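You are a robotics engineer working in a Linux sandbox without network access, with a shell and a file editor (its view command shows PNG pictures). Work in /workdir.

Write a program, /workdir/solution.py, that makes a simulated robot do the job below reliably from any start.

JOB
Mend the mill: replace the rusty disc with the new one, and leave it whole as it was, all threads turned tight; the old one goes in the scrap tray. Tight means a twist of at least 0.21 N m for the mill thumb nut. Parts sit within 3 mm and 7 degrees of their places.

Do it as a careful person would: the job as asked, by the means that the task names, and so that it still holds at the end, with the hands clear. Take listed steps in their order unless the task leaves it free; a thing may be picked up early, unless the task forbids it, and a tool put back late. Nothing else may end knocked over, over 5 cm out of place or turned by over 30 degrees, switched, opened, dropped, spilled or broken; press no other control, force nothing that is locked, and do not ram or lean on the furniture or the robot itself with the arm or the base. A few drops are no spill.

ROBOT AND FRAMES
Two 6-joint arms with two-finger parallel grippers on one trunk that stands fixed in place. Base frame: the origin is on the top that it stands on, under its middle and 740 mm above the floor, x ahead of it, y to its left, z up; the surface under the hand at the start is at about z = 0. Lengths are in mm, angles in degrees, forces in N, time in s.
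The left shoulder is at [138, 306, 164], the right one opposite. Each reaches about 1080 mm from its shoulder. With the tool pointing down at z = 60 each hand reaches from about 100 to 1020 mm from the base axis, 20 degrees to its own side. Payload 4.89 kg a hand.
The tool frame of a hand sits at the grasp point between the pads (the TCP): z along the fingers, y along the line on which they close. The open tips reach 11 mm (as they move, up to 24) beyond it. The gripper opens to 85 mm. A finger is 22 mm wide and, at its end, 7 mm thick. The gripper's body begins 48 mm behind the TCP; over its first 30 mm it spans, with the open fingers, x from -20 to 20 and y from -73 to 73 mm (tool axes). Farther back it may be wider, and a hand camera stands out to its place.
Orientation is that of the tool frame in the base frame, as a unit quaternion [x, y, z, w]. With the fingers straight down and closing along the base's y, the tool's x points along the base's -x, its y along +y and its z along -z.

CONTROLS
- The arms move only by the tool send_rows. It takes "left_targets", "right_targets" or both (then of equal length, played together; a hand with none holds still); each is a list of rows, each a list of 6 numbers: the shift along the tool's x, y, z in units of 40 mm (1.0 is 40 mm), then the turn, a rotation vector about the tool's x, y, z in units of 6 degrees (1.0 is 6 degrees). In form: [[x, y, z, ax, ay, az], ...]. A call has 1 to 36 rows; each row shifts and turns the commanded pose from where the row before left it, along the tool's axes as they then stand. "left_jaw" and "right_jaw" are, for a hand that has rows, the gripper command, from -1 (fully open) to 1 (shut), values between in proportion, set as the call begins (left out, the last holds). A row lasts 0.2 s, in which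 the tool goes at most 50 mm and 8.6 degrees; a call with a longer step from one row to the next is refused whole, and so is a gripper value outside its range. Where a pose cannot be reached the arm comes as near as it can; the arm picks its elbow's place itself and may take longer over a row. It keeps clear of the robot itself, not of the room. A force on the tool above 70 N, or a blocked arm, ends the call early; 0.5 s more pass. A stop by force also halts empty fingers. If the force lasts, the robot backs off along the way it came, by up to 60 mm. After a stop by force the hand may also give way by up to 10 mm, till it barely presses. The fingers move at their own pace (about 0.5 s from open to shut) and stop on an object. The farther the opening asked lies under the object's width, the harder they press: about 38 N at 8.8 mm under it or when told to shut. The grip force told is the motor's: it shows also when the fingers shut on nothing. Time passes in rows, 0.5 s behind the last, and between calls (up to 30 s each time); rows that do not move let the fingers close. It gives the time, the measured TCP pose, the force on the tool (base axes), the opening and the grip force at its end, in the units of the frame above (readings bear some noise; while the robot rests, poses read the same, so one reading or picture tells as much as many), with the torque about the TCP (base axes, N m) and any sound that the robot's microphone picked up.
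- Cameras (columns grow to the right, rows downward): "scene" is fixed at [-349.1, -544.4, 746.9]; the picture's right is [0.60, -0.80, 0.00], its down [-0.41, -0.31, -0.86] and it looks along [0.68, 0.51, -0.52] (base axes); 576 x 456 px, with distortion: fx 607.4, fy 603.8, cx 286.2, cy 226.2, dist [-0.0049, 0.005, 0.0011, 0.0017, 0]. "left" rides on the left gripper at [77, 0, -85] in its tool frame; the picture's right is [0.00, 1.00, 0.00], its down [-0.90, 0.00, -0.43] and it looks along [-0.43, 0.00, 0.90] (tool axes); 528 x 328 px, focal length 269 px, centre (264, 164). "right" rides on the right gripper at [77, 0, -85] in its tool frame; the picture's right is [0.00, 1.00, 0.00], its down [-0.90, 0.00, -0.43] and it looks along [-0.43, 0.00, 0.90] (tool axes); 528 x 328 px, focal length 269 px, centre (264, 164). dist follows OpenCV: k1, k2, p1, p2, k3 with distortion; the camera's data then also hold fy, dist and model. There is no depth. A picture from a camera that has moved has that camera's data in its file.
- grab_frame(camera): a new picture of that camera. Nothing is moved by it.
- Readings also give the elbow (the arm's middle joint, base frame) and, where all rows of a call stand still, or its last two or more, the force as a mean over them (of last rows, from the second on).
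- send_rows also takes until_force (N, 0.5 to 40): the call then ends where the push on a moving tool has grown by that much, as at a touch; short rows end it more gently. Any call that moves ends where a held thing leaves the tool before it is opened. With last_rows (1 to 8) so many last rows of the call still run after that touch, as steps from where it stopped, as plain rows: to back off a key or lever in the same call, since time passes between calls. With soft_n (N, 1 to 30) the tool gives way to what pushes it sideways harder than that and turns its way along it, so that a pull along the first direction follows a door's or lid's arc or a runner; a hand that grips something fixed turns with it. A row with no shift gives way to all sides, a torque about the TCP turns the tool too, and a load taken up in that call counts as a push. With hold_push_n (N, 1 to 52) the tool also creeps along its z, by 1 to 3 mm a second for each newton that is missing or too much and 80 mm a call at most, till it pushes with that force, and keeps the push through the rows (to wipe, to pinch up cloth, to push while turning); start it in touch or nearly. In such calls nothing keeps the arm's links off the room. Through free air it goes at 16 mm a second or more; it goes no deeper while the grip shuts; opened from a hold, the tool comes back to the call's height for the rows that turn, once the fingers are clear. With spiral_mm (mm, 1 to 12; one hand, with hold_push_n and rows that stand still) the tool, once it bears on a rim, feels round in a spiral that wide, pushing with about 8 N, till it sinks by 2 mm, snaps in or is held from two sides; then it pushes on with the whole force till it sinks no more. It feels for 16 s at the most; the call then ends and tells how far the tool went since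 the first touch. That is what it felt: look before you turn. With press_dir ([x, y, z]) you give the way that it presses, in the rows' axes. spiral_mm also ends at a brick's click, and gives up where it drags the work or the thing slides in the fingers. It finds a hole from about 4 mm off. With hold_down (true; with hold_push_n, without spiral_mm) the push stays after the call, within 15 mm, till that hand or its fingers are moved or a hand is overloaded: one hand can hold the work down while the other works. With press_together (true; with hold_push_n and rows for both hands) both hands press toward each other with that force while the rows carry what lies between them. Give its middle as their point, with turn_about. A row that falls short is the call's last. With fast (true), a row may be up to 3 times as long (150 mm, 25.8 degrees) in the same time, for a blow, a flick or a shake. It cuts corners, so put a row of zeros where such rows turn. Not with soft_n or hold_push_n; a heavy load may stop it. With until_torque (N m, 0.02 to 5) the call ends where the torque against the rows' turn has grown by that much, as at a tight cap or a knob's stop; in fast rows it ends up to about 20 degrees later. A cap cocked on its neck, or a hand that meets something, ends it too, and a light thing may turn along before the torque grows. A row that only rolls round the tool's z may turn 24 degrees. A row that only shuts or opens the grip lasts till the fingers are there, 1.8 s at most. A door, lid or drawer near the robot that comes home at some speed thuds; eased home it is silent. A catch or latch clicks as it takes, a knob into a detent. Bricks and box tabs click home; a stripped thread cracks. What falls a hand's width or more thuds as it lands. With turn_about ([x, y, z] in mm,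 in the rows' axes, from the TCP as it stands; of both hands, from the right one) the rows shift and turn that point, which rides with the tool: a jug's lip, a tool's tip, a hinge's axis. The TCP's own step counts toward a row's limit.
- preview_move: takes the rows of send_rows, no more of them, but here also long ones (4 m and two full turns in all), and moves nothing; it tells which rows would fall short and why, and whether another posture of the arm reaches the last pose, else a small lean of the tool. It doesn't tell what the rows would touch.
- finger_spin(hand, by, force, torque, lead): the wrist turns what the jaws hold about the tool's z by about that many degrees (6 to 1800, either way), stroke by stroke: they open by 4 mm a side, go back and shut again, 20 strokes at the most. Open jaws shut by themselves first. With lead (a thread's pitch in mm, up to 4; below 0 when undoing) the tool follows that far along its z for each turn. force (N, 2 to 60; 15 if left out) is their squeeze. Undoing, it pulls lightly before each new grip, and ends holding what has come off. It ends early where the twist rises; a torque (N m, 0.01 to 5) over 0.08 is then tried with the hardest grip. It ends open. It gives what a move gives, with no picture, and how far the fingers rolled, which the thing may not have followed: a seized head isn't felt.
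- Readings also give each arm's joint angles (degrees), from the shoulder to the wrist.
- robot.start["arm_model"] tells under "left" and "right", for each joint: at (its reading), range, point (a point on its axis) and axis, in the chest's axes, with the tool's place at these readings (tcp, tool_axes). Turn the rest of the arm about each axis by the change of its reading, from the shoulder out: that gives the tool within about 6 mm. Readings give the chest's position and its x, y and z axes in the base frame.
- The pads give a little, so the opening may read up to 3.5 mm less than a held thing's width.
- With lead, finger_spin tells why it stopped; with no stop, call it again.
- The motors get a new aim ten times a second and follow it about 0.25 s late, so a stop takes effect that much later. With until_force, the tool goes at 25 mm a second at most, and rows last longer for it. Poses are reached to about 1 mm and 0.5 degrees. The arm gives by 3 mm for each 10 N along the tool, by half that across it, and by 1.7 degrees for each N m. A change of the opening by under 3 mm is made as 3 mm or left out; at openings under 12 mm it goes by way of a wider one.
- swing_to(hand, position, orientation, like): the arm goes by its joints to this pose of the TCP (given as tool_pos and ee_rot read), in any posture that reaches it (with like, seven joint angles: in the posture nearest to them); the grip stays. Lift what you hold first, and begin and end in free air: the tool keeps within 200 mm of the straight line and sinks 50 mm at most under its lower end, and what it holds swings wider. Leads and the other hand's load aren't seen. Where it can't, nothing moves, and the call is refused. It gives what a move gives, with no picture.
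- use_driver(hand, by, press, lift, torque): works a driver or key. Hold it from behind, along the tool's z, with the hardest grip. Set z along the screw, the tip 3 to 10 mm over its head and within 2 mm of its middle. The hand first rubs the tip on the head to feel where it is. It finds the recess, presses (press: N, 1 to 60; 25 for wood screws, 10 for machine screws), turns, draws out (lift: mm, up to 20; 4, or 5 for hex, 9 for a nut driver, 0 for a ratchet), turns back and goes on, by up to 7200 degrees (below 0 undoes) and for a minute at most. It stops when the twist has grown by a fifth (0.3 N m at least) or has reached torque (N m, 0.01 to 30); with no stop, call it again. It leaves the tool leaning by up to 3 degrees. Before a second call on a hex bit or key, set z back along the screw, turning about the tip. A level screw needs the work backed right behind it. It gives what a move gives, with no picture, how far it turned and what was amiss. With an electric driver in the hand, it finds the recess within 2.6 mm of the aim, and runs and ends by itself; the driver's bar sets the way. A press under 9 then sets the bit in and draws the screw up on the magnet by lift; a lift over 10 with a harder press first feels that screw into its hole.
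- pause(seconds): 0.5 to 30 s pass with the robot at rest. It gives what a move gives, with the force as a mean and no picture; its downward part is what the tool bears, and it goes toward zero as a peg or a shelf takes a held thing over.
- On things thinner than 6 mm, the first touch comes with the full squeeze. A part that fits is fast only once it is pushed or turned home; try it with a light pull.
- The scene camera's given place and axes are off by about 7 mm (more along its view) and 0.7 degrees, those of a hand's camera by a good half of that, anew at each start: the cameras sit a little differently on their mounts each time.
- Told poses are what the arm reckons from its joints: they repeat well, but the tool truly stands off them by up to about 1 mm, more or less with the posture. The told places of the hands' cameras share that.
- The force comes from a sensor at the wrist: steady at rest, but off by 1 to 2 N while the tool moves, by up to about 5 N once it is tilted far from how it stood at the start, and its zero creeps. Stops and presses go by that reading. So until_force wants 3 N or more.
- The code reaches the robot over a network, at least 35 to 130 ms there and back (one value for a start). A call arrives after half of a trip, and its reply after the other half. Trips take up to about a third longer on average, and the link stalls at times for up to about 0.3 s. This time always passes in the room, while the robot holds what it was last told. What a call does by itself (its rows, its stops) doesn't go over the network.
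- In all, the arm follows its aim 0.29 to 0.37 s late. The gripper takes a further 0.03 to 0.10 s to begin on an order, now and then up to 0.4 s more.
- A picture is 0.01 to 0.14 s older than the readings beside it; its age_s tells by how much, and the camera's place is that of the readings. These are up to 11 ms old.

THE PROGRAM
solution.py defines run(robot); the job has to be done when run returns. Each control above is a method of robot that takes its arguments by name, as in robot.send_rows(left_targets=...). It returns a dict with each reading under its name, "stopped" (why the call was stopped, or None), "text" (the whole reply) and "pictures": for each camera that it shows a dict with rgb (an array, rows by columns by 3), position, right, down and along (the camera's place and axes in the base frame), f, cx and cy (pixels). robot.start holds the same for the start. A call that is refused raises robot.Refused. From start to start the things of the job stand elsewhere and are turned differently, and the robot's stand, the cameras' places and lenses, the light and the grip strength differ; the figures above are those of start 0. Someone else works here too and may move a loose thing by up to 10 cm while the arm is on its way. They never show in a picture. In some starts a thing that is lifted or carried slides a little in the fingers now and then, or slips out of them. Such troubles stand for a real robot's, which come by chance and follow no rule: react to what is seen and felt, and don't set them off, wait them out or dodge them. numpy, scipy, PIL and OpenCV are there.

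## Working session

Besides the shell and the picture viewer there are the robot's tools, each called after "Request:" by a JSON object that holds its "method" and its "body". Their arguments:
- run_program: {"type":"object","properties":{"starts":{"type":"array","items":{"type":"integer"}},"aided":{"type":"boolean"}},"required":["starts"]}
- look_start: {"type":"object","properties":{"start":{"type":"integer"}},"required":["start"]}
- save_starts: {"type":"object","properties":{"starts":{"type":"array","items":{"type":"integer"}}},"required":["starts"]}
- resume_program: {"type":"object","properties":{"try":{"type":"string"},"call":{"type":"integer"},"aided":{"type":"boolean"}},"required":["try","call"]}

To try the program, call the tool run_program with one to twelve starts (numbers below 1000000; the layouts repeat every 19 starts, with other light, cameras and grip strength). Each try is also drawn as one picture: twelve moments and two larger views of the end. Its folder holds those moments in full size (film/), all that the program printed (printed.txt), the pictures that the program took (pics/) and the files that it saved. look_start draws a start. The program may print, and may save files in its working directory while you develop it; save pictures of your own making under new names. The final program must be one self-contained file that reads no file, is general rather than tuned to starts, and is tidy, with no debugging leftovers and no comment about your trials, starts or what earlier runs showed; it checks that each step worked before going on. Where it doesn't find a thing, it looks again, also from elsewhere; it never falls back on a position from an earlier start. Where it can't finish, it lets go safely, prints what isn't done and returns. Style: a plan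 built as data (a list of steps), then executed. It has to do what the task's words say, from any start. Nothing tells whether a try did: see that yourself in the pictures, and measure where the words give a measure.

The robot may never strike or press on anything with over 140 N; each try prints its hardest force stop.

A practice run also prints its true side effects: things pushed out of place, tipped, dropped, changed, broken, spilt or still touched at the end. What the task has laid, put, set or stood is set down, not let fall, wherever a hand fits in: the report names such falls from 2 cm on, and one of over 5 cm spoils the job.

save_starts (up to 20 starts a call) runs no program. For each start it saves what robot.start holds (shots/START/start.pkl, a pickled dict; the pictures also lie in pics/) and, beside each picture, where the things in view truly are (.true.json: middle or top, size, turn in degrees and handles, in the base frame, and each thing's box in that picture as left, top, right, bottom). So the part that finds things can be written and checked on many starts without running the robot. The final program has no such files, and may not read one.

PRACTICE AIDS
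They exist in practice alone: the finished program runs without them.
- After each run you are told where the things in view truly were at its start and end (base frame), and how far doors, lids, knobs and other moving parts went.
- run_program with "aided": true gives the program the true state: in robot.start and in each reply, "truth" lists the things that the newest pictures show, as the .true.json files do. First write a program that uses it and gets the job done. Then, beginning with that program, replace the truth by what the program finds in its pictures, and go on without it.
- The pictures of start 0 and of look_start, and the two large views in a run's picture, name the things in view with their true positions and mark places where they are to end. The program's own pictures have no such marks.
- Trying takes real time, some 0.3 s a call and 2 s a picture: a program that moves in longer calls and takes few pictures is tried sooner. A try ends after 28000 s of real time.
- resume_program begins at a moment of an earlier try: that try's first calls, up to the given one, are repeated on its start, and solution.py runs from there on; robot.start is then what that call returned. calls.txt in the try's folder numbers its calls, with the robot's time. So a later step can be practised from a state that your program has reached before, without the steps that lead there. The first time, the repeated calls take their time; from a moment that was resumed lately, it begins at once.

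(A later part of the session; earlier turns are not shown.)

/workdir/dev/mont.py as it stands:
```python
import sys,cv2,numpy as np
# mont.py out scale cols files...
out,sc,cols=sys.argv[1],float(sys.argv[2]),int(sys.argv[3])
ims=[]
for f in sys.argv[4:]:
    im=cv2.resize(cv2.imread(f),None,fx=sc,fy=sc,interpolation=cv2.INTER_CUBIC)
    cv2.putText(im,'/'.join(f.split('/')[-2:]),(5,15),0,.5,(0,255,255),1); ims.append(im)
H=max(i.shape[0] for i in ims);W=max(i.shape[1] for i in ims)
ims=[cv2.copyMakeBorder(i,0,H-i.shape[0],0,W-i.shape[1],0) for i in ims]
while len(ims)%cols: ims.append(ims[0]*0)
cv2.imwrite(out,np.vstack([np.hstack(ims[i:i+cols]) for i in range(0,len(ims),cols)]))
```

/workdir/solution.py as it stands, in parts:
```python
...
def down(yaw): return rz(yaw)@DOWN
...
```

View /workdir/v/a.png

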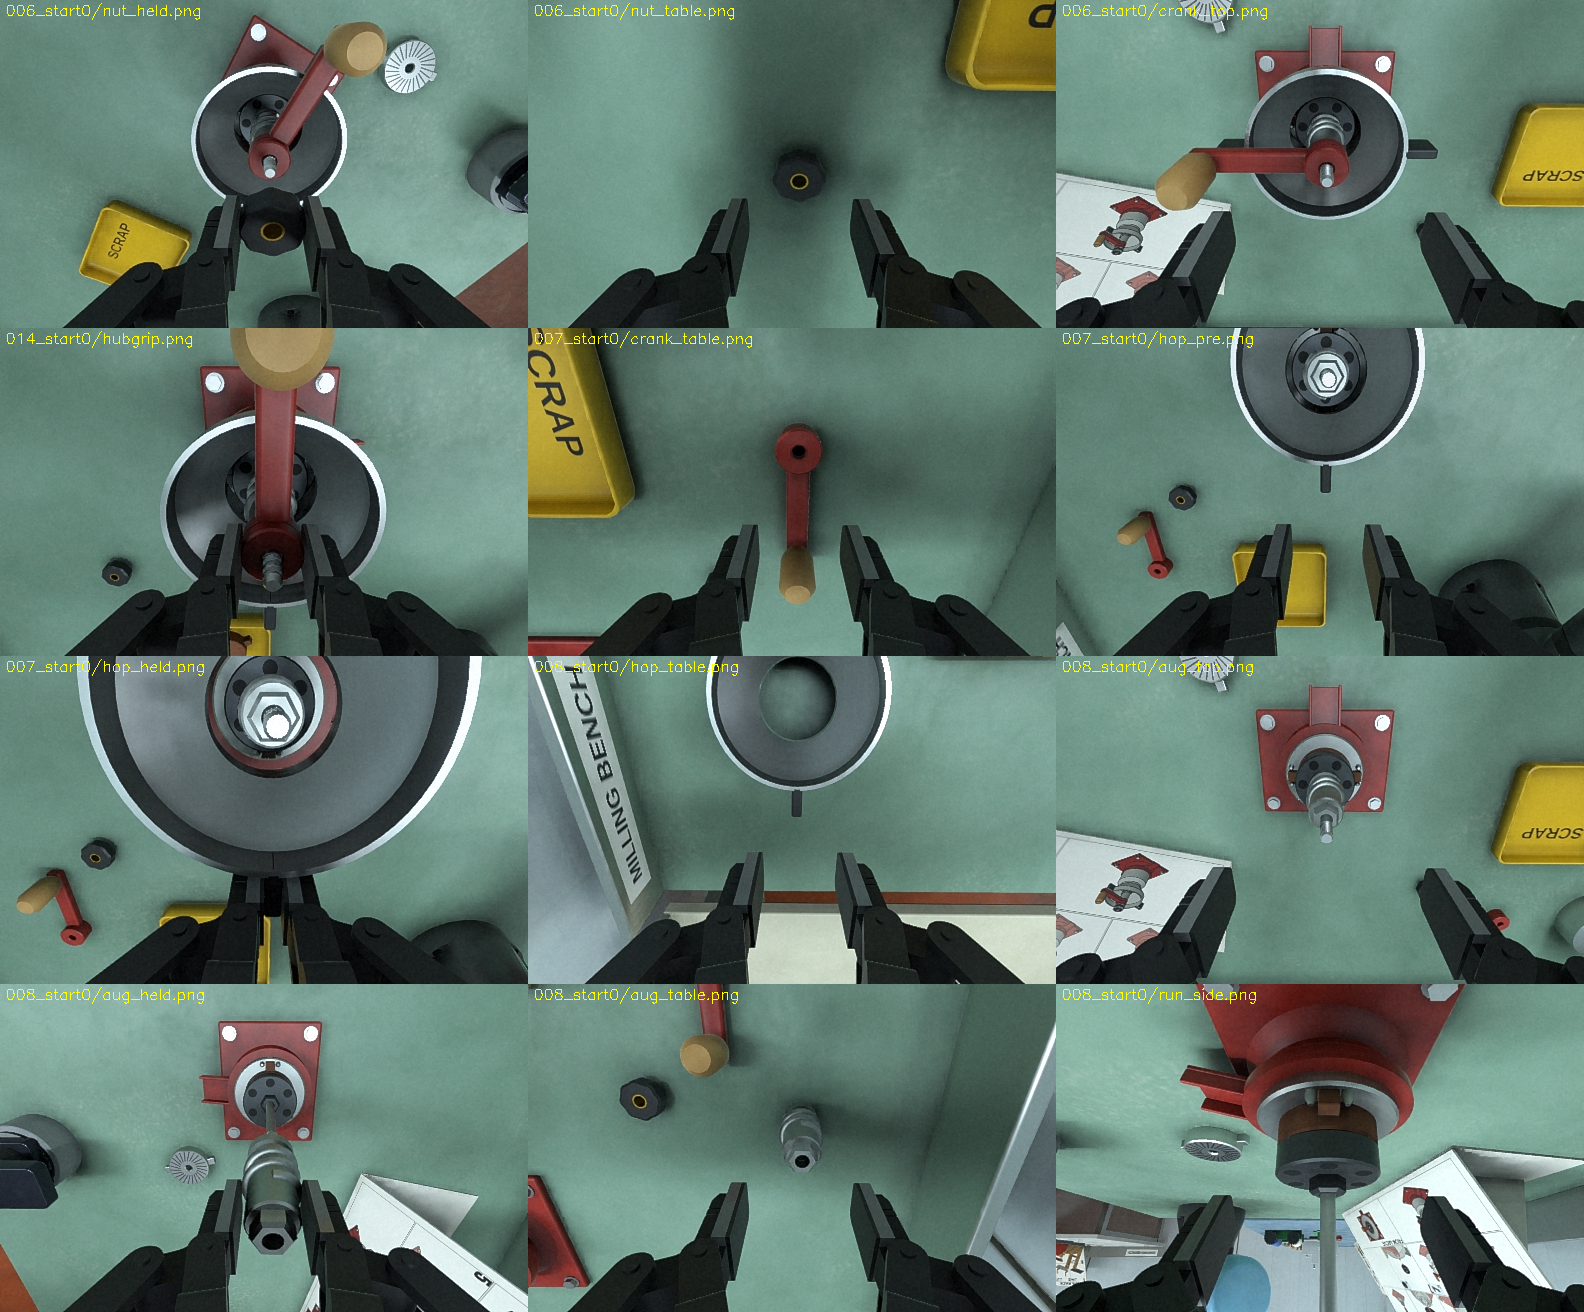

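View /workdir/v/b.png

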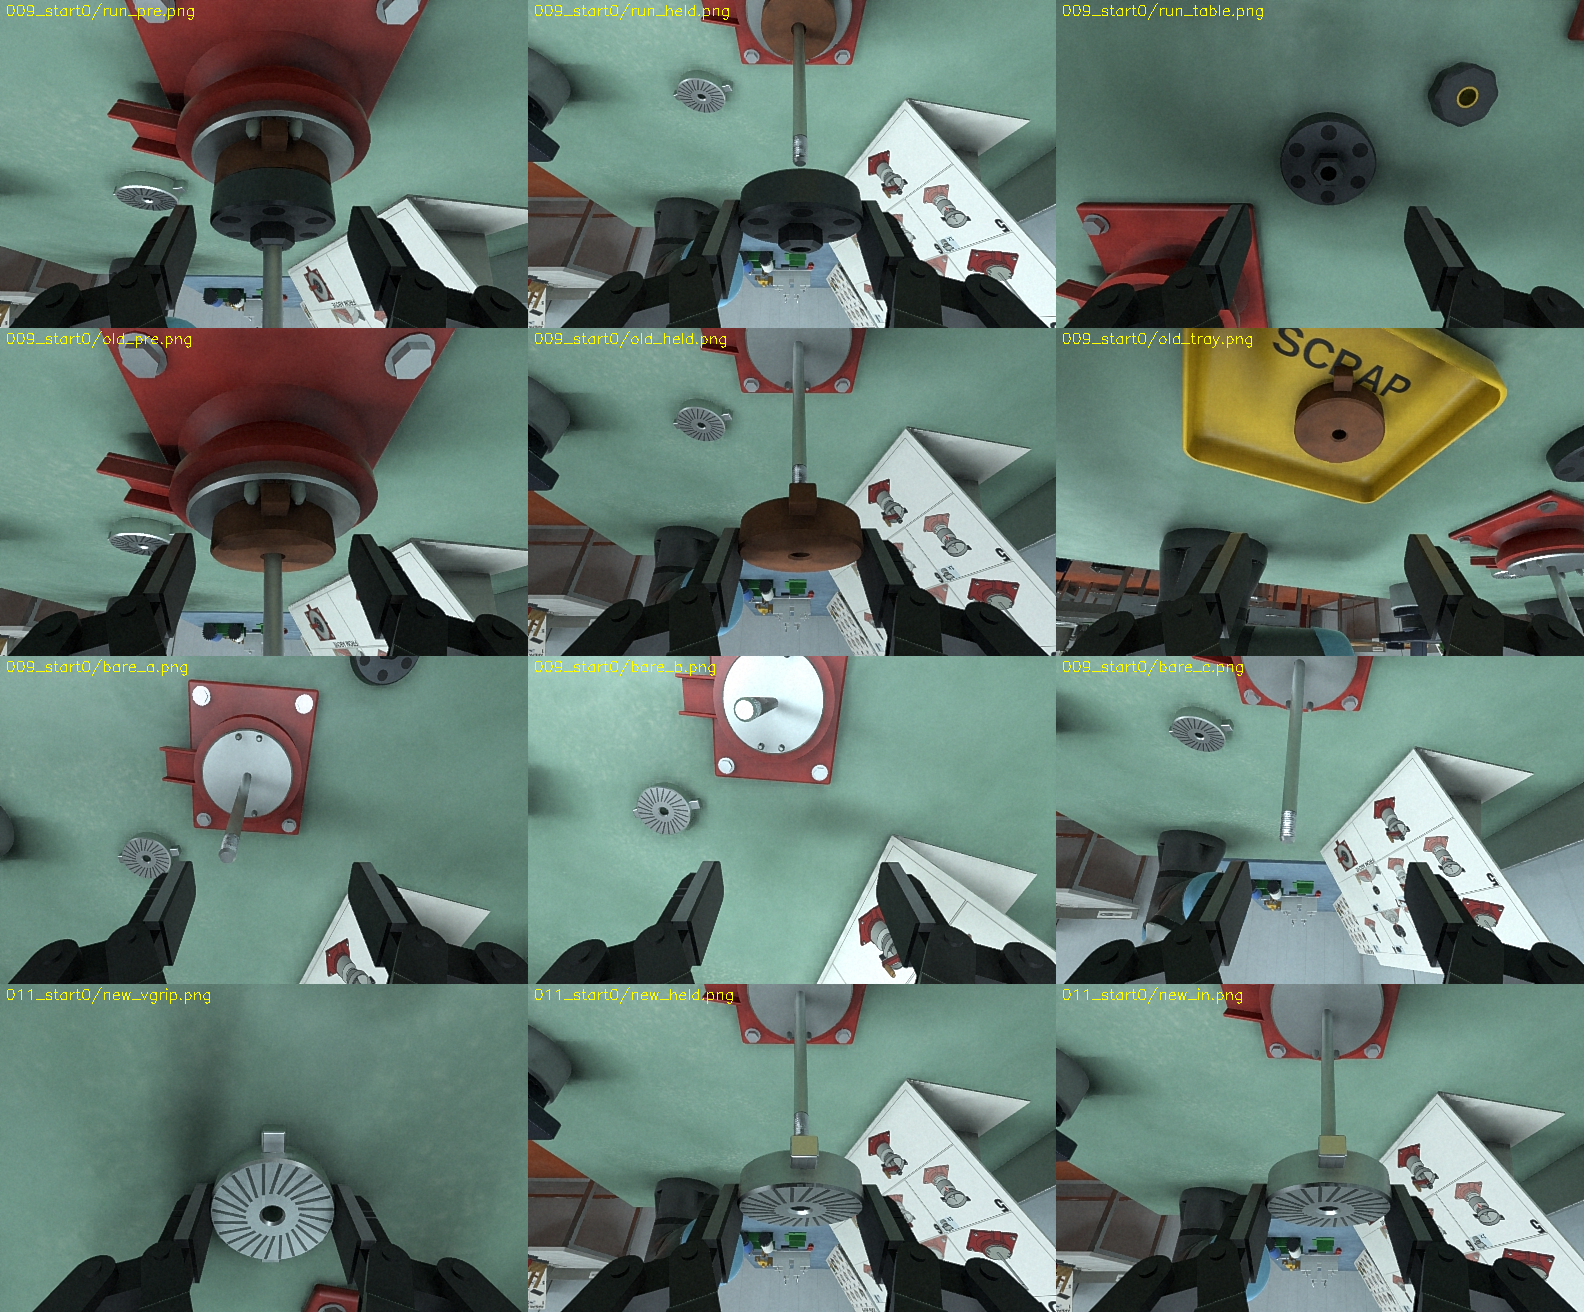

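```bash
cd /workdir && cat > dev/col.py <<'E'
import pickle,numpy as np,glob,cv2
def chroma(rgb):
    L=np.log(cv2.GaussianBlur(rgb.astype(np.float32),(0,0),1.0)+12)
    return np.dstack([L[...,0]-L[...,1],L[...,2]-L[...,1],L[...,1]])
for s in range(19):
    S=pickle.load(open(f'shots/{s}/start.pkl','rb'))
    o=[]
    for c in('left','right'):
        f=chroma(S['pictures'][c]['rgb']); m=(f[...,0]<-.12)&(f[...,1]<.05)&(f[...,2]>4)
        o.append((np.round(np.median(f[m],0),2).tolist(),round(m.mean(),2)))
    print(s,o,S['left_tool_pos'],S['right_tool_pos'],S['right_joint angles'][0])
for s in (0,9,13):
  for f in sorted(glob.glob(f'runs/015_start{s}/*.pkl')):
    d=pickle.load(open(f,'rb')); f_=chroma(d['pic']['rgb']); m=(f_[...,0]<-.12)&(f_[...,1]<.05)&(f_[...,2]>4)
    print(f[-12:],np.round(np.percentile(f_[m],[10,50,90],axis=0).T,2).tolist())
d=pickle.load(open('runs/009_start0/old_tray.pkl','rb')); print(d['truth']); print({k:v for k,v in d['pic'].items() if k!='rgb'})
d=pickle.load(open('runs/009_start0/run_table.pkl','rb')); print(d['truth'])
E
python3 dev/col.py; cat dev/e12.py dev/e13.py | head -120; cat runs/015_start12/printed.txt | tail -5 | cut -c1-600
```

```text
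0 [([-0.25999999046325684, -0.07999999821186066, 5.110000133514404], np.float64(0.67)), ([-0.25, -0.10999999940395355, 4.96999979019165], np.float64(0.63))] [497.5, 554.9, 367.7] [475.0, -1.8, 384.5] 32.1
1 [([-0.18000000715255737, -0.15000000596046448, 4.739999771118164], np.float64(0.53)), ([-0.17000000178813934, -0.15000000596046448, 4.860000133514404], np.float64(0.19))] [520.9, 298.2, 322.7] [548.3, -117.3, 335.6] 18.3
2 [([-0.23999999463558197, -0.09000000357627869, 5.070000171661377], np.float64(0.56)), ([-0.2199999988079071, -0.10000000149011612, 4.809999942779541], np.float64(0.2))] [556.1, 71.2, 376.6] [566.8, -567.2, 325.0] -31.0
3 [([-0.1899999976158142, -0.1599999964237213, 5.079999923706055], np.float64(0.52)), ([-0.2199999988079071, -0.11999999731779099, 4.929999828338623], np.float64(0.17))] [458.9, 122.3, 376.8] [508.6, -353.2, 323.4] -8.7
4 [([-0.1899999976158142, -0.03999999910593033, 4.980000019073486], np.float64(0.79)), ([-0.17000000178813934, 0.019999999552965164, 5.079999923706055], np.float64(0.68))] [557.6, 61.2, 328.9] [528.9, -304.5, 429.4] -2.3
5 [([-0.25, -0.07000000029802322, 5.139999866485596], np.float64(0.64)), ([-0.2199999988079071, -0.10999999940395355, 5.090000152587891], np.float64(0.47))] [484.6, 452.2, 369.1] [475.1, -8.6, 392.8] 31.5
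6 [([-0.20999999344348907, -0.15000000596046448, 5.119999885559082], np.float64(0.52)), ([-0.17000000178813934, -0.17000000178813934, 5.050000190734863], np.float64(0.31))] [466.5, 86.0, 385.5] [584.0, -453.5, 338.2] -18.4
7 [([-0.2199999988079071, -0.10999999940395355, 4.989999771118164], np.float64(0.55)), ([-0.2199999988079071, -0.10999999940395355, 4.869999885559082], np.float64(0.5))] [579.4, 408.1, 332.1] [451.2, -147.5, 418.4] 18.6
8 [([-0.20000000298023224, -0.15000000596046448, 5.059999942779541], np.float64(0.6)), ([-0.1599999964237213, -0.20000000298023224, 4.639999866485596], np.float64(0.11))] [549.4, 116.3, 350.1] [627.2, -394.3, 331.7] -11.1
9 [([-0.18000000715255737, -0.17000000178813934, 5.21999979019165], np.float64(0.56)), ([-0.25, -0.11999999731779099, 5.050000190734863], np.float64(0.61))] [496.8, 260.6, 377.0] [382.1, -70.0, 411.8] 31.0
10 [([-0.23999999463558197, -0.07999999821186066, 4.929999828338623], np.float64(0.54)), ([-0.25999999046325684, -0.07000000029802322, 4.909999847412109], np.float64(0.56))] [512.7, 406.0, 402.8] [472.9, -39.1, 398.9] 28.8
11 [([-0.23999999463558197, -0.15000000596046448, 5.300000190734863], np.float64(0.62)), ([-0.23000000417232513, -0.12999999523162842, 5.090000152587891], np.float64(0.44))] [538.1, 316.5, 362.0] [470.7, -61.8, 397.9] 26.8
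12 [([-0.1599999964237213, -0.18000000715255737, 5.119999885559082], np.float64(0.56)), ([-0.14000000059604645, -0.18000000715255737, 5.090000152587891], np.float64(0.3))] [464.5, 97.6, 391.7] [521.8, -367.9, 396.5] -10.3
13 [([-0.25, -0.05999999865889549, 5.159999847412109], np.float64(0.63)), ([-0.14000000059604645, -0.14000000059604645, 4.96999979019165], np.float64(0.41))] [438.7, 608.8, 396.9] [385.5, 48.2, 356.1] 41.5
14 [([-0.27000001072883606, -0.07000000029802322, 5.039999961853027], np.float64(0.74)), ([-0.2800000011920929, -0.029999999329447746, 5.130000114440918], np.float64(0.47))] [491.8, 473.4, 404.2] [387.0, 37.6, 402.3] 40.7
15 [([-0.23999999463558197, -0.10000000149011612, 5.039999961853027], np.float64(0.72)), ([-0.14000000059604645, 0.0, 4.78000020980835], np.float64(0.33))] [468.0, 80.7, 374.8] [461.3, -381.6, 342.7] -13.9
16 [([-0.27000001072883606, -0.07000000029802322, 5.119999885559082], np.float64(0.63)), ([-0.23000000417232513, -0.09000000357627869, 4.920000076293945], np.float64(0.48))] [404.5, 513.9, 419.0] [560.4, -26.9, 331.7] 26.0
17 [([-0.20999999344348907, -0.15000000596046448, 5.110000133514404], np.float64(0.56)), ([-0.23000000417232513, -0.11999999731779099, 4.880000114440918], np.float64(0.55))] [459.9, 321.1, 376.4] [461.1, -112.6, 382.2] 22.1
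18 [([-0.25, -0.10000000149011612, 5.039999961853027], np.float64(0.67)), ([-0.25, -0.07000000029802322, 5.090000152587891], np.float64(0.56))] [555.8, 463.8, 333.3] [460.1, -118.7, 402.0] 21.4
tart0/c0.pkl [[-0.28, -0.27, -0.23], [-0.1, -0.09, -0.07], [4.68, 5.01, 5.13]]
tart0/c1.pkl [[-0.29, -0.27, -0.23], [-0.1, -0.09, -0.07], [4.82, 5.02, 5.13]]
tart0/c2.pkl [[-0.29, -0.26, -0.23], [-0.1, -0.09, -0.06], [4.71, 4.97, 5.17]]
tart0/c3.pkl [[-0.29, -0.27, -0.22], [-0.1, -0.09, -0.06], [4.66, 5.01, 5.19]]
tart0/c4.pkl [[-0.28, -0.26, -0.22], [-0.1, -0.08, -0.06], [4.57, 4.97, 5.09]]
tart0/c5.pkl [[-0.29, -0.26, -0.22], [-0.1, -0.09, -0.05], [4.7, 5.05, 5.16]]
tart0/c6.pkl [[-0.29, -0.27, -0.14], [-0.1, -0.09, 0.02], [4.45, 5.03, 5.13]]
tart0/d0.pkl [[-0.28, -0.26, -0.24], [-0.1, -0.09, -0.07], [4.91, 5.05, 5.12]]
tart0/d1.pkl [[-0.28, -0.26, -0.24], [-0.1, -0.09, -0.08], [4.83, 5.03, 5.13]]
tart0/s0.pkl [[-0.28, -0.27, -0.15], [-0.1, -0.09, 0.02], [4.76, 5.06, 5.15]]
tart0/s1.pkl [[-0.28, -0.26, -0.15], [-0.1, -0.09, 0.02], [4.73, 4.96, 5.04]]
tart0/s2.pkl [[-0.28, -0.26, -0.15], [-0.1, -0.09, 0.02], [4.76, 4.98, 5.08]]
tart9/c0.pkl [[-0.2, -0.18, -0.16], [-0.18, -0.17, -0.16], [4.88, 5.11, 5.2]]
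tart9/c1.pkl [[-0.2, -0.18, -0.16], [-0.18, -0.17, -0.16], [4.9, 5.05, 5.14]]
tart9/c2.pkl [[-0.2, -0.18, -0.15], [-0.18, -0.17, -0.14], [4.93, 5.1, 5.3]]
tart9/c3.pkl [[-0.2, -0.18, -0.15], [-0.18, -0.17, -0.14], [4.93, 5.09, 5.3]]
tart9/c4.pkl [[-0.19, -0.17, -0.15], [-0.17, -0.16, -0.14], [4.86, 5.14, 5.24]]
tart9/c5.pkl [[-0.2, -0.18, -0.15], [-0.18, -0.16, -0.14], [5.04, 5.19, 5.25]]
tart9/c6.pkl [[-0.2, -0.18, -0.15], [-0.18, -0.17, -0.15], [4.73, 5.1, 5.15]]
tart9/d0.pkl [[-0.19, -0.18, -0.16], [-0.18, -0.16, -0.15], [5.07, 5.15, 5.24]]
tart9/d1.pkl [[-0.19, -0.18, -0.16], [-0.17, -0.16, -0.15], [4.92, 5.07, 5.15]]
tart9/s0.pkl [[-0.2, -0.18, -0.15], [-0.18, -0.16, -0.14], [4.95, 5.1, 5.2]]
tart9/s1.pkl [[-0.2, -0.18, -0.16], [-0.18, -0.17, -0.15], [5.05, 5.15, 5.22]]
tart9/s2.pkl [[-0.19, -0.18, -0.15], [-0.18, -0.17, -0.15], [5.03, 5.12, 5.22]]
art13/c0.pkl [[-0.27, -0.26, -0.23], [-0.08, -0.07, -0.05], [4.82, 5.11, 5.24]]
art13/c1.pkl [[-0.27, -0.26, -0.23], [-0.08, -0.07, -0.05], [4.91, 5.09, 5.24]]
art13/c2.pkl [[-0.28, -0.25, -0.21], [-0.08, -0.06, -0.04], [4.7, 5.04, 5.22]]
art13/c3.pkl [[-0.28, -0.26, -0.21], [-0.08, -0.06, -0.04], [4.62, 5.12, 5.29]]
art13/c4.pkl [[-0.26, -0.25, -0.19], [-0.07, -0.06, -0.03], [4.45, 5.19, 5.3]]
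art13/c5.pkl [[-0.27, -0.25, -0.21], [-0.07, -0.06, -0.03], [4.88, 5.2, 5.29]]
art13/c6.pkl [[-0.27, -0.25, -0.15], [-0.08, -0.07, 0.01], [4.52, 5.08, 5.23]]
art13/d0.pkl [[-0.27, -0.25, -0.23], [-0.08, -0.06, -0.04], [4.91, 5.17, 5.28]]
art13/d1.pkl [[-0.27, -0.25, -0.23], [-0.07, -0.06, -0.05], [4.84, 5.09, 5.27]]
art13/s0.pkl [[-0.27, -0.25, -0.14], [-0.08, -0.07, 0.04], [4.77, 5.2, 5.33]]
art13/s1.pkl [[-0.27, -0.25, -0.14], [-0.08, -0.07, 0.04], [5.01, 5.21, 5.28]]
art13/s2.pkl [[-0.27, -0.25, -0.14], [-0.07, -0.06, 0.04], [4.91, 5.07, 5.2]]
[{'name': 'new disc', 'centre': [207.0, -25.0, 8.0], 'size': [74.0, 56.0, 16.0], 'yaw': -167.0, 'tilt': 0, 'foot_top_z': [0.0, 16.0]}, {'name': 'mill runner', 'centre': [430.0, 200.0, 13.0], 'size': [56.0, 56.0, 25.0], 'yaw': -90.0, 'tilt': 0, 'foot_top_z': [0.0, 25.0]}, {'name': 'corn hopper', 'centre': [560.0, 500.0, 50.0], 'size': [160.0, 116.0, 100.0], 'yaw': -90.0, 'tilt': 0, 'foot_top_z': [0.0, 100.0]}, {'name': 'rusty disc', 'centre': [376.0, 377.0, 12.0], 'size': [74.0, 56.0, 16.0], 'yaw': -157.0, 'tilt': 0, 'foot_top_z': [4.0, 20.0]}, {'name': 'scrap', 'top': [380.0, 390.0, 4.0], 'size': [144.0, 124.0], 'yaw': -90.0}, {'name': 'scrap tray', 'centre': [380.0, 390.0, 13.0], 'size': [150.0, 130.0, 25.0], 'yaw': -90.0, 'tilt': 0, 'foot_top_z': [0.0, 25.0]}, {'name': 'corn mill leaflet', 'centre': [507.0, -264.0, 133.0], 'size': [420.0, 193.0, 265.0], 'yaw': -102.0, 'tilt': 0, 'foot_top_z': [0.0, 265.0]}]
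{'position': array([486.2, 430.7, 136.6]), 'right': array([ 0.4036, -0.9145, -0.0261]), 'down': array([-0.4711, -0.2321,  0.851 ]), 'along': array([-0.7844, -0.3312, -0.5245]), 'f': 269.1, 'cx': 264.0, 'cy': 164.0, 'age_s': 0.027}
[{'name': 'new disc', 'centre': [207.0, -25.0, 8.0], 'size': [74.0, 56.0, 16.0], 'yaw': -167.0, 'tilt': 0, 'foot_top_z': [0.0, 16.0]}, {'name': 'mill runner', 'centre': [430.0, 200.0, 13.0], 'size': [56.0, 56.0, 25.0], 'yaw': -90.0, 'tilt': 0, 'foot_top_z': [0.0, 25.0]}, {'name': 'corn hopper', 'centre': [560.0, 500.0, 50.0], 'size': [160.0, 116.0, 100.0], 'yaw': -90.0, 'tilt': 0, 'foot_top_z': [0.0, 100.0]}, {'name': 'mill crank', 'centre': [560.0, 318.0, 26.0], 'size': [108.0, 29.0, 52.0], 'yaw': -90.0, 'tilt': 0, 'foot_top_z': [0.0, 52.0]}, {'name': 'mill thumb nut', 'centre': [500.0, 240.0, 9.0], 'size': [31.0, 31.0, 18.0], 'yaw': -87.0, 'tilt': 0, 'foot_top_z': [0.0, 18.0]}, {'name': 'rusty disc', 'centre': [320.0, 90.0, 54.0], 'size': [74.0, 56.0, 16.0], 'yaw': -90.0, 'tilt': 0, 'foot_top_z': [46.0, 62.0]}, {'name': 'scrap tray', 'centre': [380.0, 390.0, 13.0], 'size': [150.0, 130.0, 25.0], 'yaw': -90.0, 'tilt': 0, 'foot_top_z': [0.0, 25.0]}, {'name': 'corn mill leaflet', 'centre': [507.0, -264.0, 133.0], 'size': [420.0, 193.0, 265.0], 'yaw': -102.0, 'tilt': 0, 'foot_top_z': [0.0, 265.0]}]
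def run(robot):
    x=X(robot)
    m=A([320,90,0.]); Z=A([0,0,1.])
    h='left'
    def T(*n): tr(robot.grab_frame(camera=h),n)
    def raw(t,rows,**k):
        r=x.call('send_rows',left_targets=rows,**k); x.rep(h,r,t); print('    ',{k:v for k,v in extra(r).items() if 'allow' not in k}); return r
    x.jaw(h,40); T('crank')
    x.move(h,m+[0,-27,250],down(-90))
    x.move(h,[500,240,250],down(-135),jaw=1-100/85); x.move(h,[500,240,50],down(-135)); x.move(h,[500,240,26],down(-135),step=10); x.jaw(h,0,5)
    x.move(h,[500,240,240],down(-135)); x.move(h,m+240*Z,down(-135)); x.move(h,m+210*Z,down(-135)); T('nut')
    x.move(h,m+185*Z,down(-135),step=3,until_force=4); T('nut')
    # tool +z turn = clockwise seen from above: first unwind the wrist counter-clockwise
    raw('back',[[0,0,0,0,0,-4]]*10,hold_push_n=3); T('nut')
    for i in range(11):
        r=raw('fwd',[[0,0,1.25*24/360/40,0,0,4]]*10,until_torque=0.15,**({'hold_push_n':3} if i<2 else {})); T('nut','crank')
        if r['stopped']: break
        raw('open',[[0]*6],left_jaw=1-2*42/85)
        raw('ret',[[0,0,0,0,0,-3.75]]*10)
        raw('shut',[[0]*6],left_jaw=1)
def run(robot):
    x=X(robot)
    m=A([320,90,0.]); Z=A([0,0,1.])
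    h='left'
    def T(*n): tr(robot.grab_frame(camera=h),n)
    def raw(t,rows,v=True,**k):
        r=x.call('send_rows',left_targets=rows,**k)
        if v: x.rep(h,r,t)
        return r
    x.jaw(h,40); T('crank')
    x.move(h,m+[0,-27,250],down(-90),v=False); x.move(h,m+[0,0,250],down(0),v=False); x.move(h,m+[0,0,250],down(90),v=False,jaw=1-100/85)
    x.move(h,m+171*Z,down(90),step=15); x.jaw(h,0,5); T('crank'); x.grab(h,'hubgrip')
    x.move(h,m+178*Z,down(90),step=3); T('crank')
    x.move(h,m+160*Z,down(90),step=3,until_force=15); T('crank')
    x.jaw(h,50); x.call('pause',seconds=1); T('crank')
    x.move(h,m+250*Z,down(90),v=False);x.move(h,[500,240,250],down(0),v=False)
    x.move(h,[500,240,250],down(90),v=False); x.move(h,[500,240,50],down(90),v=False); x.move(h,[500,240,26],down(90),step=10); x.jaw(h,0,5)
    x.move(h,[500,240,240],down(90),v=False); x.move(h,m+240*Z,down(90),v=False); x.move(h,m+210*Z,down(90)); T('nut')
    x.move(h,m+185*Z,down(90),step=3,until_force=4); T('nut')
    z=x.pose(h)[0][2]
    for i in range(12):
        r=raw('fwd',[[0,0,1.25*22.5/360/40,0,0,3.75]]*12,until_torque=0.15); T('nut','crank')
        if r['stopped']: break
        raw('open',[[0]*6],left_jaw=1-2*42/85,v=False)
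        raw('ret',[[0,0,0,0,0,-3.75]]*12,v=False)
        raw('shut',[[0]*6],left_jaw=1)
    for i in range(8):
        r=raw('tight',[[0,0,0,0,0,.5]]*2); T('nut','crank')
        if abs(r['left_torque'][2])>.45 or x.last['left_joint angles'][-1]<-168: break
move [420. -60. 225.] | t 37.5 pos [419.8 -59.8 226. ] yaw -89.8 tilt 0.1 F [0.7, 0.4, 0.3] T [-0.05, 0.09, -0.01] w 85.0 0.1 
move [420. -55. 235.] | t 40.6 pos [420.2 -54.7 236.3] yaw -90.1 tilt 32.9 F [0.0, 0.5, -1.7] T [-0.17, 0.05, -0.02] w 85.0 0.1 
move [ 196. -306.  260.] | t 46.6 pos [ 210.3 -289.2  260.2] yaw 42.8 tilt 2.7 F [0.1, 0.6, -0.4] T [-0.08, 0.02, 0.0] w 85.0 0.0 
move [ 196. -306.   75.] | t 48.9 pos [ 210.4 -289.   260.1] yaw 42.8 tilt 2.7 F [0.1, 0.6, -0.5] T [-0.08, 0.01, 0.0] w 85.0 0.0 
[68.0, 30.3, 0.0, 64.5, 96.8, 91.8, 110.8] {'stopped': None, 't': 49.9, "right joints allow a turn about the tool's z of": [190.0, -150.0], "left joints allow a turn about the tool's z of": [90.0, 0.0], 'left hand out of reach, approached as far as the arm can': 'row 1 (row 1: the arm would meet the other arm; short by 37.0 mm and 0.0 degrees)'}
```

```bash
mkdir -p /workdir/src && cd /workdir && cat > src/a_arm.py <<'E'
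"""Mend the corn mill: swap its rusty disc for the new one and build it up again.

The left arm does the work and sees with its hand camera; the right arm keeps out of the way.
Lengths are in mm, angles in degrees, forces in N, all in the base frame unless said otherwise.
"""
import math
from dataclasses import dataclass, replace

import cv2
import numpy as np
from scipy.optimize import least_squares, minimize
from scipy.spatial.transform import Rotation

UP = np.array([0.0, 0.0, 1.0])
FINGERS_DOWN = np.diag([-1.0, 1.0, -1.0])


class Trouble(Exception):
    """A step did not work out."""


class Dropped(Trouble):
    """The part has left the fingers."""


def about_z(angle):
    return Rotation.from_euler("z", angle, degrees=True).as_matrix()


def about_y(angle):
    return Rotation.from_euler("y", angle, degrees=True).as_matrix()


def nearest(angle, to, period):
    """The angle that equals `angle` up to whole periods and lies nearest to `to`."""
    return angle + period * round((to - angle) / period)


def vec(x, y, z=0.0):
    return np.array([x, y, z], float)


# ---------------------------------------------------------------- moving

@dataclass(frozen=True)
class Pose:
    """A hand pose: fingers down, leant towards the camera's side, then turned about the vertical."""
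    pos: np.ndarray
    yaw: float = 0.0
    lean: float = 0.0

    @property
    def rot(self):
        return about_z(self.yaw) @ about_y(-self.lean) @ FINGERS_DOWN

    def raised(self, by):
        return replace(self, pos=self.pos + by * UP)

    def at_height(self, z):
        return self.raised(z - self.pos[2])


class Arm:
    """One arm. Rows count from the commanded pose, so that pose is tracked here as the aim."""
    STILL = [0.0] * 6

    def __init__(self, robot, side):
        self.robot, self.side = robot, side
        self.reply = robot.start
        self.yaw = 0.0
        self.trust_readings()

    def reading(self, name):
        return np.array(self.reply[f"{self.side}_{name}"], float)

    @property
    def pos(self):
        return self.reading("tool_pos")

    @property
    def rot(self):
        return Rotation.from_quat(self.reading("ee_rot")).as_matrix()

    @property
    def width(self):
        return float(self.reading("width"))

    @property
    def twist(self):
        return float(self.reading("torque")[2])

    @property
    def pose(self):
        """The pose as measured."""
        return self.as_pose(self.pos, self.rot)

    @property
    def aim(self):
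        """The pose as commanded."""
        return self.as_pose(self.aim_pos, self.aim_rot)

    @property
    def middle_yaw(self):
        """The yaw at which the last joint would stand in the middle of its range, here."""
        return self.pose.yaw - self.reading("joint angles")[-1]

    def as_pose(self, pos, rot):
        yaw = nearest(math.degrees(math.atan2(-rot[0, 1], rot[1, 1])), self.yaw, 360)
        fingers = about_z(-yaw) @ rot[:, 2]
        return Pose(pos, yaw, math.degrees(math.atan2(fingers[0], -fingers[2])))

    def trust_readings(self):
        self.aim_pos, self.aim_rot = self.pos, self.rot

    def send(self, rows, **options):
        """Plays rows; tells whether they ran to their end."""
        self.reply = self.robot.send_rows(**{f"{self.side}_targets": rows}, **options)
        return not self.reply["stopped"] and not any("out of reach" in key for key in self.reply)

    @staticmethod
    def row(pos, rot, to):
        turn = Rotation.from_matrix(rot.T @ to.rot).as_rotvec(degrees=True)
        return [float(v) for v in np.r_[rot.T @ (to.pos - pos) / 40, turn / 6]]

    def way_to(self, target, step, start=None):
        """The poses on the straight way to the target, one for each row."""
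        start = start or self.aim
        shift, yaw, lean = target.pos - start.pos, target.yaw - start.yaw, target.lean - start.lean
        count = max(1, math.ceil(np.linalg.norm(shift) / step), math.ceil(math.hypot(yaw, lean) / 7))
        return [Pose(start.pos + s * shift, start.yaw + s * yaw, start.lean + s * lean)
                for s in np.arange(1, count + 1) / count]

    def rows_along(self, way):
        starts = [(self.aim_pos, self.aim_rot)] + [(pose.pos, pose.rot) for pose in way]
        return [self.row(pos, rot, to) for (pos, rot), to in zip(starts, way)]

    def follow(self, way, **options):
        """Follows the poses; tells whether it got to the last one."""
        for first in range(0, len(way), 36):
            piece = way[first:first + 36]
            start, end = self.aim_pos, piece[-1]
            if not self.send(self.rows_along(piece), **options):
                self.yaw = min(piece, key=lambda pose: np.linalg.norm(pose.pos - self.pos)
                               + np.linalg.norm(pose.rot - self.rot)).yaw
                self.trust_readings()
                line = end.pos - start
                if "until_force" in options and self.reply["stopped"] and line.any():
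                    self.aim_pos = start + line * (self.pos - start).dot(line) / line.dot(line)
                    self.aim_rot = end.rot
                return False
            self.aim_pos, self.aim_rot, self.yaw = end.pos, end.rot, end.yaw
        return True

    def move(self, target, step=35):
        """Goes through free air."""
        if not self.follow(self.way_to(target, step)):
            raise Trouble(f"the {self.side} arm was stopped on its way")
        slip = Rotation.from_matrix(self.aim_rot.T @ self.rot).as_rotvec()
        self.aim_pos = self.aim_pos + 0.4 * (self.pos - self.aim_pos)
        self.aim_rot = self.aim_rot @ Rotation.from_rotvec(0.4 * slip).as_matrix()

    def settle(self, target):
        """Goes through free air, and corrects until the readings agree with the target."""
        self.move(target)
        for _ in range(2):
            if np.linalg.norm((self.pos - target.pos)[:2]) > 0.55:
                self.aim_pos = self.pos
                self.move(target)

    def feel(self, target, force, step=4):
        """Goes slowly towards the target; tells whether it met something first."""
        return not self.follow(self.way_to(target, step), until_force=force)

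    def roll(self, angle, sink=0.0, step=22.5, **options):
        """Turns about the fingers' axis, anticlockwise from above; tells whether it ran to its end."""
        count = math.ceil(abs(angle) / step)
        before = self.reading("joint angles")[-1]
        done = self.send([[0, 0, sink / count / 40, 0, 0, -angle / count / 6]] * count, **options)
        self.yaw += self.reading("joint angles")[-1] - before
        if done:
            self.aim_pos = self.aim_pos + sink * self.aim_rot[:, 2]
            self.aim_rot = self.aim_rot @ about_z(-angle)
        else:
            self.trust_readings()
        return done

    def spiral(self, radius, force):
        """Feels round for the hole, pushing straight down."""
        self.send([self.STILL] * 3, hold_push_n=force, spiral_mm=radius,
                  press_dir=[float(v) for v in self.rot.T @ -UP])
        self.trust_readings()

    def jaws(self, opening):
        self.send([self.STILL] * 2, **{f"{self.side}_jaw": 1 - 2 * opening / 85})

    def can_pass(self, poses):
        """Whether the arm reaches all the way through these poses."""
        way = []
        for pose in poses:
            way += self.way_to(pose, 1e3, way[-1] if way else None)[2::3] + [pose]
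        try:
            reply = self.robot.preview_move(**{f"{self.side}_targets": self.rows_along(way)})
        except self.robot.Refused:
            return False
        self.preview = reply["text"]
        return "every row is in reach" in reply["text"]
E
cat > dev/p1.py <<'E'
def run(robot):
    L,R=Arm(robot,'left'),Arm(robot,'right')
    T={t['name']:t for t in robot.start['truth']}
    d=vec(*T['new disc']['centre'][:2]); m=vec(*T['corn hopper']['centre'][:2])
    log=open('log.txt','w')
    parks=[(430,-430,480),(250,-750,480),(60,-800,480),(400,-250,680)]
    for k,pk in enumerate(parks):
        L.move(Pose(vec(450,200,430)))
        az=math.degrees(math.atan2(pk[1]+420,pk[0]-60))
        try:
            if k==3: R.move(Pose(vec(430,-430,480)))
            R.move(Pose(vec(*pk),az))
        except Trouble as e: print(e,R.reply['text'][-300:],file=log)
        L.move(Pose(m+300*UP))
        print('park',pk,R.reply['right_joint angles'],R.reply['right_elbow'],file=log)
        cv2.imwrite(f'park{k}.png',robot.grab_frame(camera='scene')['pictures']['scene']['rgb'][:,:,::-1])
        for lean in (0,-20,20):
            o=''
            for yaw in range(-180,121,30):
                p=Pose(d+23*UP,yaw,lean)
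                ok=L.can_pass([p.at_height(260),p]); t=L.preview
                o+='ok ' if ok else ('arm' if 'other arm' in t else 'bod' if 'body' in t else '???')
                o+=' '
                if '???' in o[-5:]: last=t
            print('  ',lean,o,file=log)
    print(L.preview,file=log)
E
cat src/a_arm.py dev/p1.py > solution.py
```

```text
(no output)
```

Request:
{"method": "run_program", "body": {"starts": [12,13,4,14], "aided": true}}

```text
start 12: the program ran to its end; ended at 55 s after 149 calls; force stops 0; side effects: none; picture: runs/016_start12/film.png
truly, at the start (base frame, mm): new disc middle [196.0, -306.0, 8.0], turned -128.0 degrees; mill runner middle [420.0, -60.0, 74.0], turned -90.0 degrees; feed auger middle [420.0, -60.0, 115.0], turned -90.0 degrees; corn hopper middle [420.0, -60.0, 89.0], turned -90.0 degrees; mill crank middle [420.0, -100.0, 170.0], turned -90.0 degrees; mill thumb nut middle [420.0, -60.0, 171.0], turned -90.0 degrees; scrap top [480.0, 240.0, 4.0], turned -90.0 degrees; corn mill leaflet middle [596.0, -395.0, 133.0], turned -104.0 degrees; scrap tray middle [480.0, 240.0, 13.0], turned -90.0 degrees
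truly, at the end (base frame, mm): new disc middle [196.0, -306.0, 8.0], turned -128.0 degrees; mill runner middle [420.0, -60.0, 74.0], turned -90.0 degrees; feed auger middle [420.0, -60.0, 115.0], turned -90.0 degrees; corn hopper middle [420.0, -60.0, 89.0], turned -90.0 degrees; mill crank middle [420.0, -100.0, 170.0], turned -90.0 degrees; mill thumb nut middle [420.0, -60.0, 171.0], turned -90.0 degrees; scrap top [480.0, 240.0, 4.0], turned -90.0 degrees; scrap tray middle [480.0, 240.0, 13.0], turned -90.0 degrees; corn mill leaflet middle [596.0, -395.0, 133.0], turned -104.0 degrees

start 13: the program ran to its end; ended at 45 s after 149 calls; force stops 0; side effects: none; picture: runs/016_start13/film.png
truly, at the start (base frame, mm): new disc middle [144.0, 217.0, 8.0], turned -33.0 degrees; mill runner middle [270.0, 140.0, 74.0], turned -90.0 degrees; feed auger middle [270.0, 140.0, 115.0], turned -90.0 degrees; corn hopper middle [270.0, 140.0, 89.0], turned -90.0 degrees; mill crank middle [270.0, 100.0, 170.0], turned -90.0 degrees; mill thumb nut middle [270.0, 140.0, 171.0], turned -90.0 degrees; scrap top [330.0, 440.0, 4.0], turned -90.0 degrees; corn mill leaflet middle [510.0, -122.0, 133.0], turned -84.0 degrees; scrap tray middle [330.0, 440.0, 13.0], turned -90.0 degrees
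truly, at the end (base frame, mm): new disc middle [144.0, 217.0, 8.0], turned -33.0 degrees; mill runner middle [270.0, 140.0, 74.0], turned -90.0 degrees; feed auger middle [270.0, 140.0, 115.0], turned -90.0 degrees; corn hopper middle [270.0, 140.0, 89.0], turned -90.0 degrees; mill crank middle [270.0, 100.0, 170.0], turned -90.0 degrees; mill thumb nut middle [270.0, 140.0, 171.0], turned -90.0 degrees; scrap top [330.0, 440.0, 4.0], turned -90.0 degrees; corn mill leaflet middle [510.0, -122.0, 133.0], turned -84.0 degrees; scrap tray middle [330.0, 440.0, 13.0], turned -90.0 degrees

start 4: the program ran to its end; ended at 57 s after 149 calls; force stops 0; side effects: none; picture: runs/016_start4/film.png
truly, at the start (base frame, mm): new disc middle [182.0, -216.0, 8.0], turned 33.0 degrees; mill runner middle [220.0, -60.0, 74.0], turned -90.0 degrees; feed auger middle [220.0, -60.0, 115.0], turned -90.0 degrees; corn hopper middle [220.0, -60.0, 89.0], turned -90.0 degrees; mill crank middle [220.0, -100.0, 170.0], turned -90.0 degrees; mill thumb nut middle [220.0, -60.0, 171.0], turned -90.0 degrees; scrap top [280.0, 240.0, 4.0], turned -90.0 degrees; corn mill leaflet middle [453.0, -319.0, 133.0], turned -109.0 degrees
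truly, at the end (base frame, mm): new disc middle [182.0, -216.0, 8.0], turned 33.0 degrees; mill runner middle [220.0, -60.0, 74.0], turned -90.0 degrees; feed auger middle [220.0, -60.0, 115.0], turned -90.0 degrees; corn hopper middle [220.0, -60.0, 89.0], turned -90.0 degrees; mill crank middle [220.0, -100.0, 170.0], turned -90.0 degrees; mill thumb nut middle [220.0, -60.0, 171.0], turned -90.0 degrees; scrap top [280.0, 240.0, 4.0], turned -90.0 degrees; corn mill leaflet middle [453.0, -319.0, 133.0], turned -109.0 degrees; scrap tray middle [280.0, 240.0, 13.0], turned -90.0 degrees

start 14: the program ran to its end; ended at 43 s after 149 calls; force stops 0; side effects: none; picture: runs/016_start14/film.png
truly, at the start (base frame, mm): new disc middle [139.0, -78.0, 8.0], turned -32.0 degrees; mill runner middle [320.0, 140.0, 74.0], turned -90.0 degrees; feed auger middle [320.0, 140.0, 115.0], turned -90.0 degrees; corn hopper middle [320.0, 140.0, 89.0], turned -90.0 degrees; mill crank middle [320.0, 100.0, 170.0], turned -90.0 degrees; mill thumb nut middle [320.0, 140.0, 171.0], turned -90.0 degrees; scrap top [380.0, 440.0, 4.0], turned -90.0 degrees; scrap tray middle [380.0, 440.0, 13.0], turned -90.0 degrees; corn mill leaflet middle [468.0, -224.0, 133.0], turned -103.0 degrees
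truly, at the end (base frame, mm): new disc middle [139.0, -78.0, 8.0], turned -32.0 degrees; mill runner middle [320.0, 140.0, 74.0], turned -90.0 degrees; feed auger middle [320.0, 140.0, 115.0], turned -90.0 degrees; corn hopper middle [320.0, 140.0, 89.0], turned -90.0 degrees; mill crank middle [320.0, 100.0, 170.0], turned -90.0 degrees; mill thumb nut middle [320.0, 140.0, 171.0], turned -90.0 degrees; scrap top [380.0, 440.0, 4.0], turned -90.0 degrees; scrap tray middle [380.0, 440.0, 13.0], turned -90.0 degrees; corn mill leaflet middle [468.0, -224.0, 133.0], turned -103.0 degrees
```

```bash
cd /workdir && for s in 12 13 4 14; do echo == $s; cut -c1-420 runs/016_start$s/log.txt; done; python3 dev/mont.py v/a.png 0.7 4 runs/016_start12/park?.png runs/016_start13/park?.png
```

```text
== 12
park (430, -430, 480) [-22.7, -16.3, 0.0, 83.9, 67.9, 90.1, -21.2] [-47.0, -368.1, 572.0]
   0 arm arm arm arm arm arm arm arm arm arm ??? 
   -20 arm arm arm arm arm arm arm arm arm arm arm 
   20 arm arm arm arm arm arm arm arm arm arm ??? 
park (250, -750, 480) [-80.6, -14.5, 0.0, 82.6, 68.0, 90.1, -20.5] [49.0, -314.0, 575.1]
   0 arm arm arm arm arm arm arm arm arm arm arm 
   -20 arm arm arm arm arm arm arm arm arm arm arm 
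   20 arm arm arm arm arm arm arm arm arm arm arm 
park (60, -800, 480) [-110.5, -14.6, 0.0, 82.6, 67.8, 90.0, -20.4] [103.9, -322.1, 575.0]
   0 arm arm arm arm arm arm arm arm arm arm arm 
   -20 arm arm arm arm arm arm arm ok  ok  ok  ??? 
   20 arm ok  ok  ok  ok  arm arm arm arm arm arm 
park (400, -250, 680) [6.3, 6.6, 0.0, 25.0, 32.0, 90.5, -20.2] [107.9, -408.2, 585.9]
   0 arm arm arm arm arm arm arm arm arm arm arm 
   -20 arm arm arm arm arm ok  ok  ok  ok  arm arm 
   20 ok  ok  ok  arm arm arm arm arm arm arm arm 
left hand would fall short: row 5, 6, 7, 8 (row 5: the arm would meet the other arm; short by 21.0 mm and 8.0 degrees; another posture of the arm reaches the last pose)
== 13
park (430, -430, 480) [-22.8, -16.1, 0.0, 83.4, 67.5, 89.9, -21.4] [-45.9, -368.1, 572.0]
   0 bod bod bod bod bod bod bod bod bod bod bod 
   -20 bod bod ok  ok  ok  ok  ok  bod bod bod bod 
   20 ok  bod bod bod bod bod bod bod ok  ok  ok  
park (250, -750, 480) [-80.7, -14.6, 0.0, 82.5, 68.0, 90.0, -20.4] [49.8, -313.1, 574.9]
   0 bod bod bod bod bod bod bod bod bod bod bod 
   -20 bod bod ok  ok  ok  ok  ok  bod bod bod bod 
   20 ok  bod bod bod bod bod bod bod ok  ok  ok  
park (60, -800, 480) [-110.8, -14.8, 0.0, 82.7, 68.0, 89.9, -20.8] [104.9, -321.0, 574.9]
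   0 bod bod bod bod bod bod bod bod bod bod bod 
   -20 bod bod ok  ok  ok  ok  ok  bod bod bod bod 
   20 ok  bod bod bod bod bod bod bod ok  ok  ok  
park (400, -250, 680) [6.1, 6.9, 0.0, 24.4, 31.7, 90.3, -20.5] [110.0, -408.1, 585.9]
   0 bod bod bod bod bod bod bod bod bod bod bod 
   -20 bod bod ok  ok  ok  ok  ok  bod bod bod bod 
   20 ok  bod bod bod bod bod bod bod ok  ok  ok  
every row is in reach
== 4
park (430, -430, 480) [-22.8, -16.0, 0.0, 83.6, 67.6, 90.0, -21.3] [-45.0, -368.0, 573.1]
   0 arm arm arm arm arm arm arm arm arm arm arm 
   -20 arm arm arm arm arm arm arm arm arm arm arm 
   20 arm arm arm arm arm arm arm arm arm arm ??? 
park (250, -750, 480) [-80.9, -14.5, 0.0, 82.5, 67.8, 89.8, -21.0] [50.0, -314.0, 575.0]
   0 arm arm arm arm arm arm arm arm arm arm arm 
   -20 arm arm arm arm arm arm arm ok  ok  ok  ??? 
   20 arm ok  ok  ok  ok  ok  arm arm arm arm arm 
park (60, -800, 480) [-110.7, -14.8, 0.0, 82.7, 67.9, 90.1, -20.5] [105.2, -321.0, 575.2]
   0 ok  ok  ok  ok  ok  ok  ok  ok  ok  ok  ??? 
   -20 arm arm arm arm arm arm ok  ok  ok  ok  ??? 
   20 ok  ok  ok  ok  ok  ok  ok  arm arm arm arm 
park (400, -250, 680) [6.0, 6.9, 0.0, 24.4, 31.6, 90.1, -20.6] [110.2, -408.1, 586.1]
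   0 arm arm arm arm arm arm arm arm arm arm arm 
   -20 arm arm arm arm arm ok  ok  ok  ok  ok  ??? 
   20 ok  ok  ok  ok  arm arm arm arm arm arm arm 
left hand would fall short: row 3, 4, 5, 6, 7, 8 (row 3: the arm would meet the other arm; short by 9.0 mm and 6.0 degrees; another posture of the arm reaches the last pose)
== 14
park (430, -430, 480) [-22.7, -15.9, 0.0, 83.4, 67.6, 90.1, -21.2] [-44.9, -369.0, 573.0]
   0 ok  ok  ok  ok  ok  ok  ok  ok  ok  ok  ??? 
   -20 ok  arm arm ok  ok  ok  ok  ok  ok  ok  ??? 
   20 ok  ok  ok  ok  ok  bod ok  arm arm arm ??? 
park (250, -750, 480) [-80.6, -14.4, 0.0, 82.3, 67.8, 90.0, -20.6] [49.9, -315.0, 576.1]
   0 ok  ok  ok  ok  ok  ok  ok  ok  ok  ok  ??? 
   -20 ok  ok  ok  ok  ok  ok  ok  ok  ok  ok  ??? 
   20 ok  ok  ok  ok  ok  ok  ok  ok  ok  ok  ??? 
park (60, -800, 480) [-110.6, -14.7, 0.0, 82.6, 67.9, 89.9, -20.6] [104.1, -321.0, 575.1]
   0 ok  ok  ok  ok  ok  ok  ok  ok  ok  ok  ??? 
   -20 ok  ok  ok  ok  ok  ok  ok  ok  ok  ok  ??? 
   20 ok  ok  ok  ok  ok  ok  ok  ok  ok  ok  ??? 
park (400, -250, 680) [6.1, 7.1, 0.0, 24.0, 31.3, 90.4, -20.3] [111.9, -407.0, 585.9]
   0 ok  ok  ok  ok  ok  ok  ok  ok  ok  ok  ??? 
   -20 ok  ok  arm arm ok  ok  ok  ok  ok  ok  ??? 
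   20 ok  ok  ok  ok  ok  bod ok  ok  arm arm ??? 
left hand would fall short: row 6, 7, 8 (row 6: joint 6 at its end (1 is at the shoulder); short by 21.0 mm and 9.0 degrees; another posture of the arm reaches the last pose)
```

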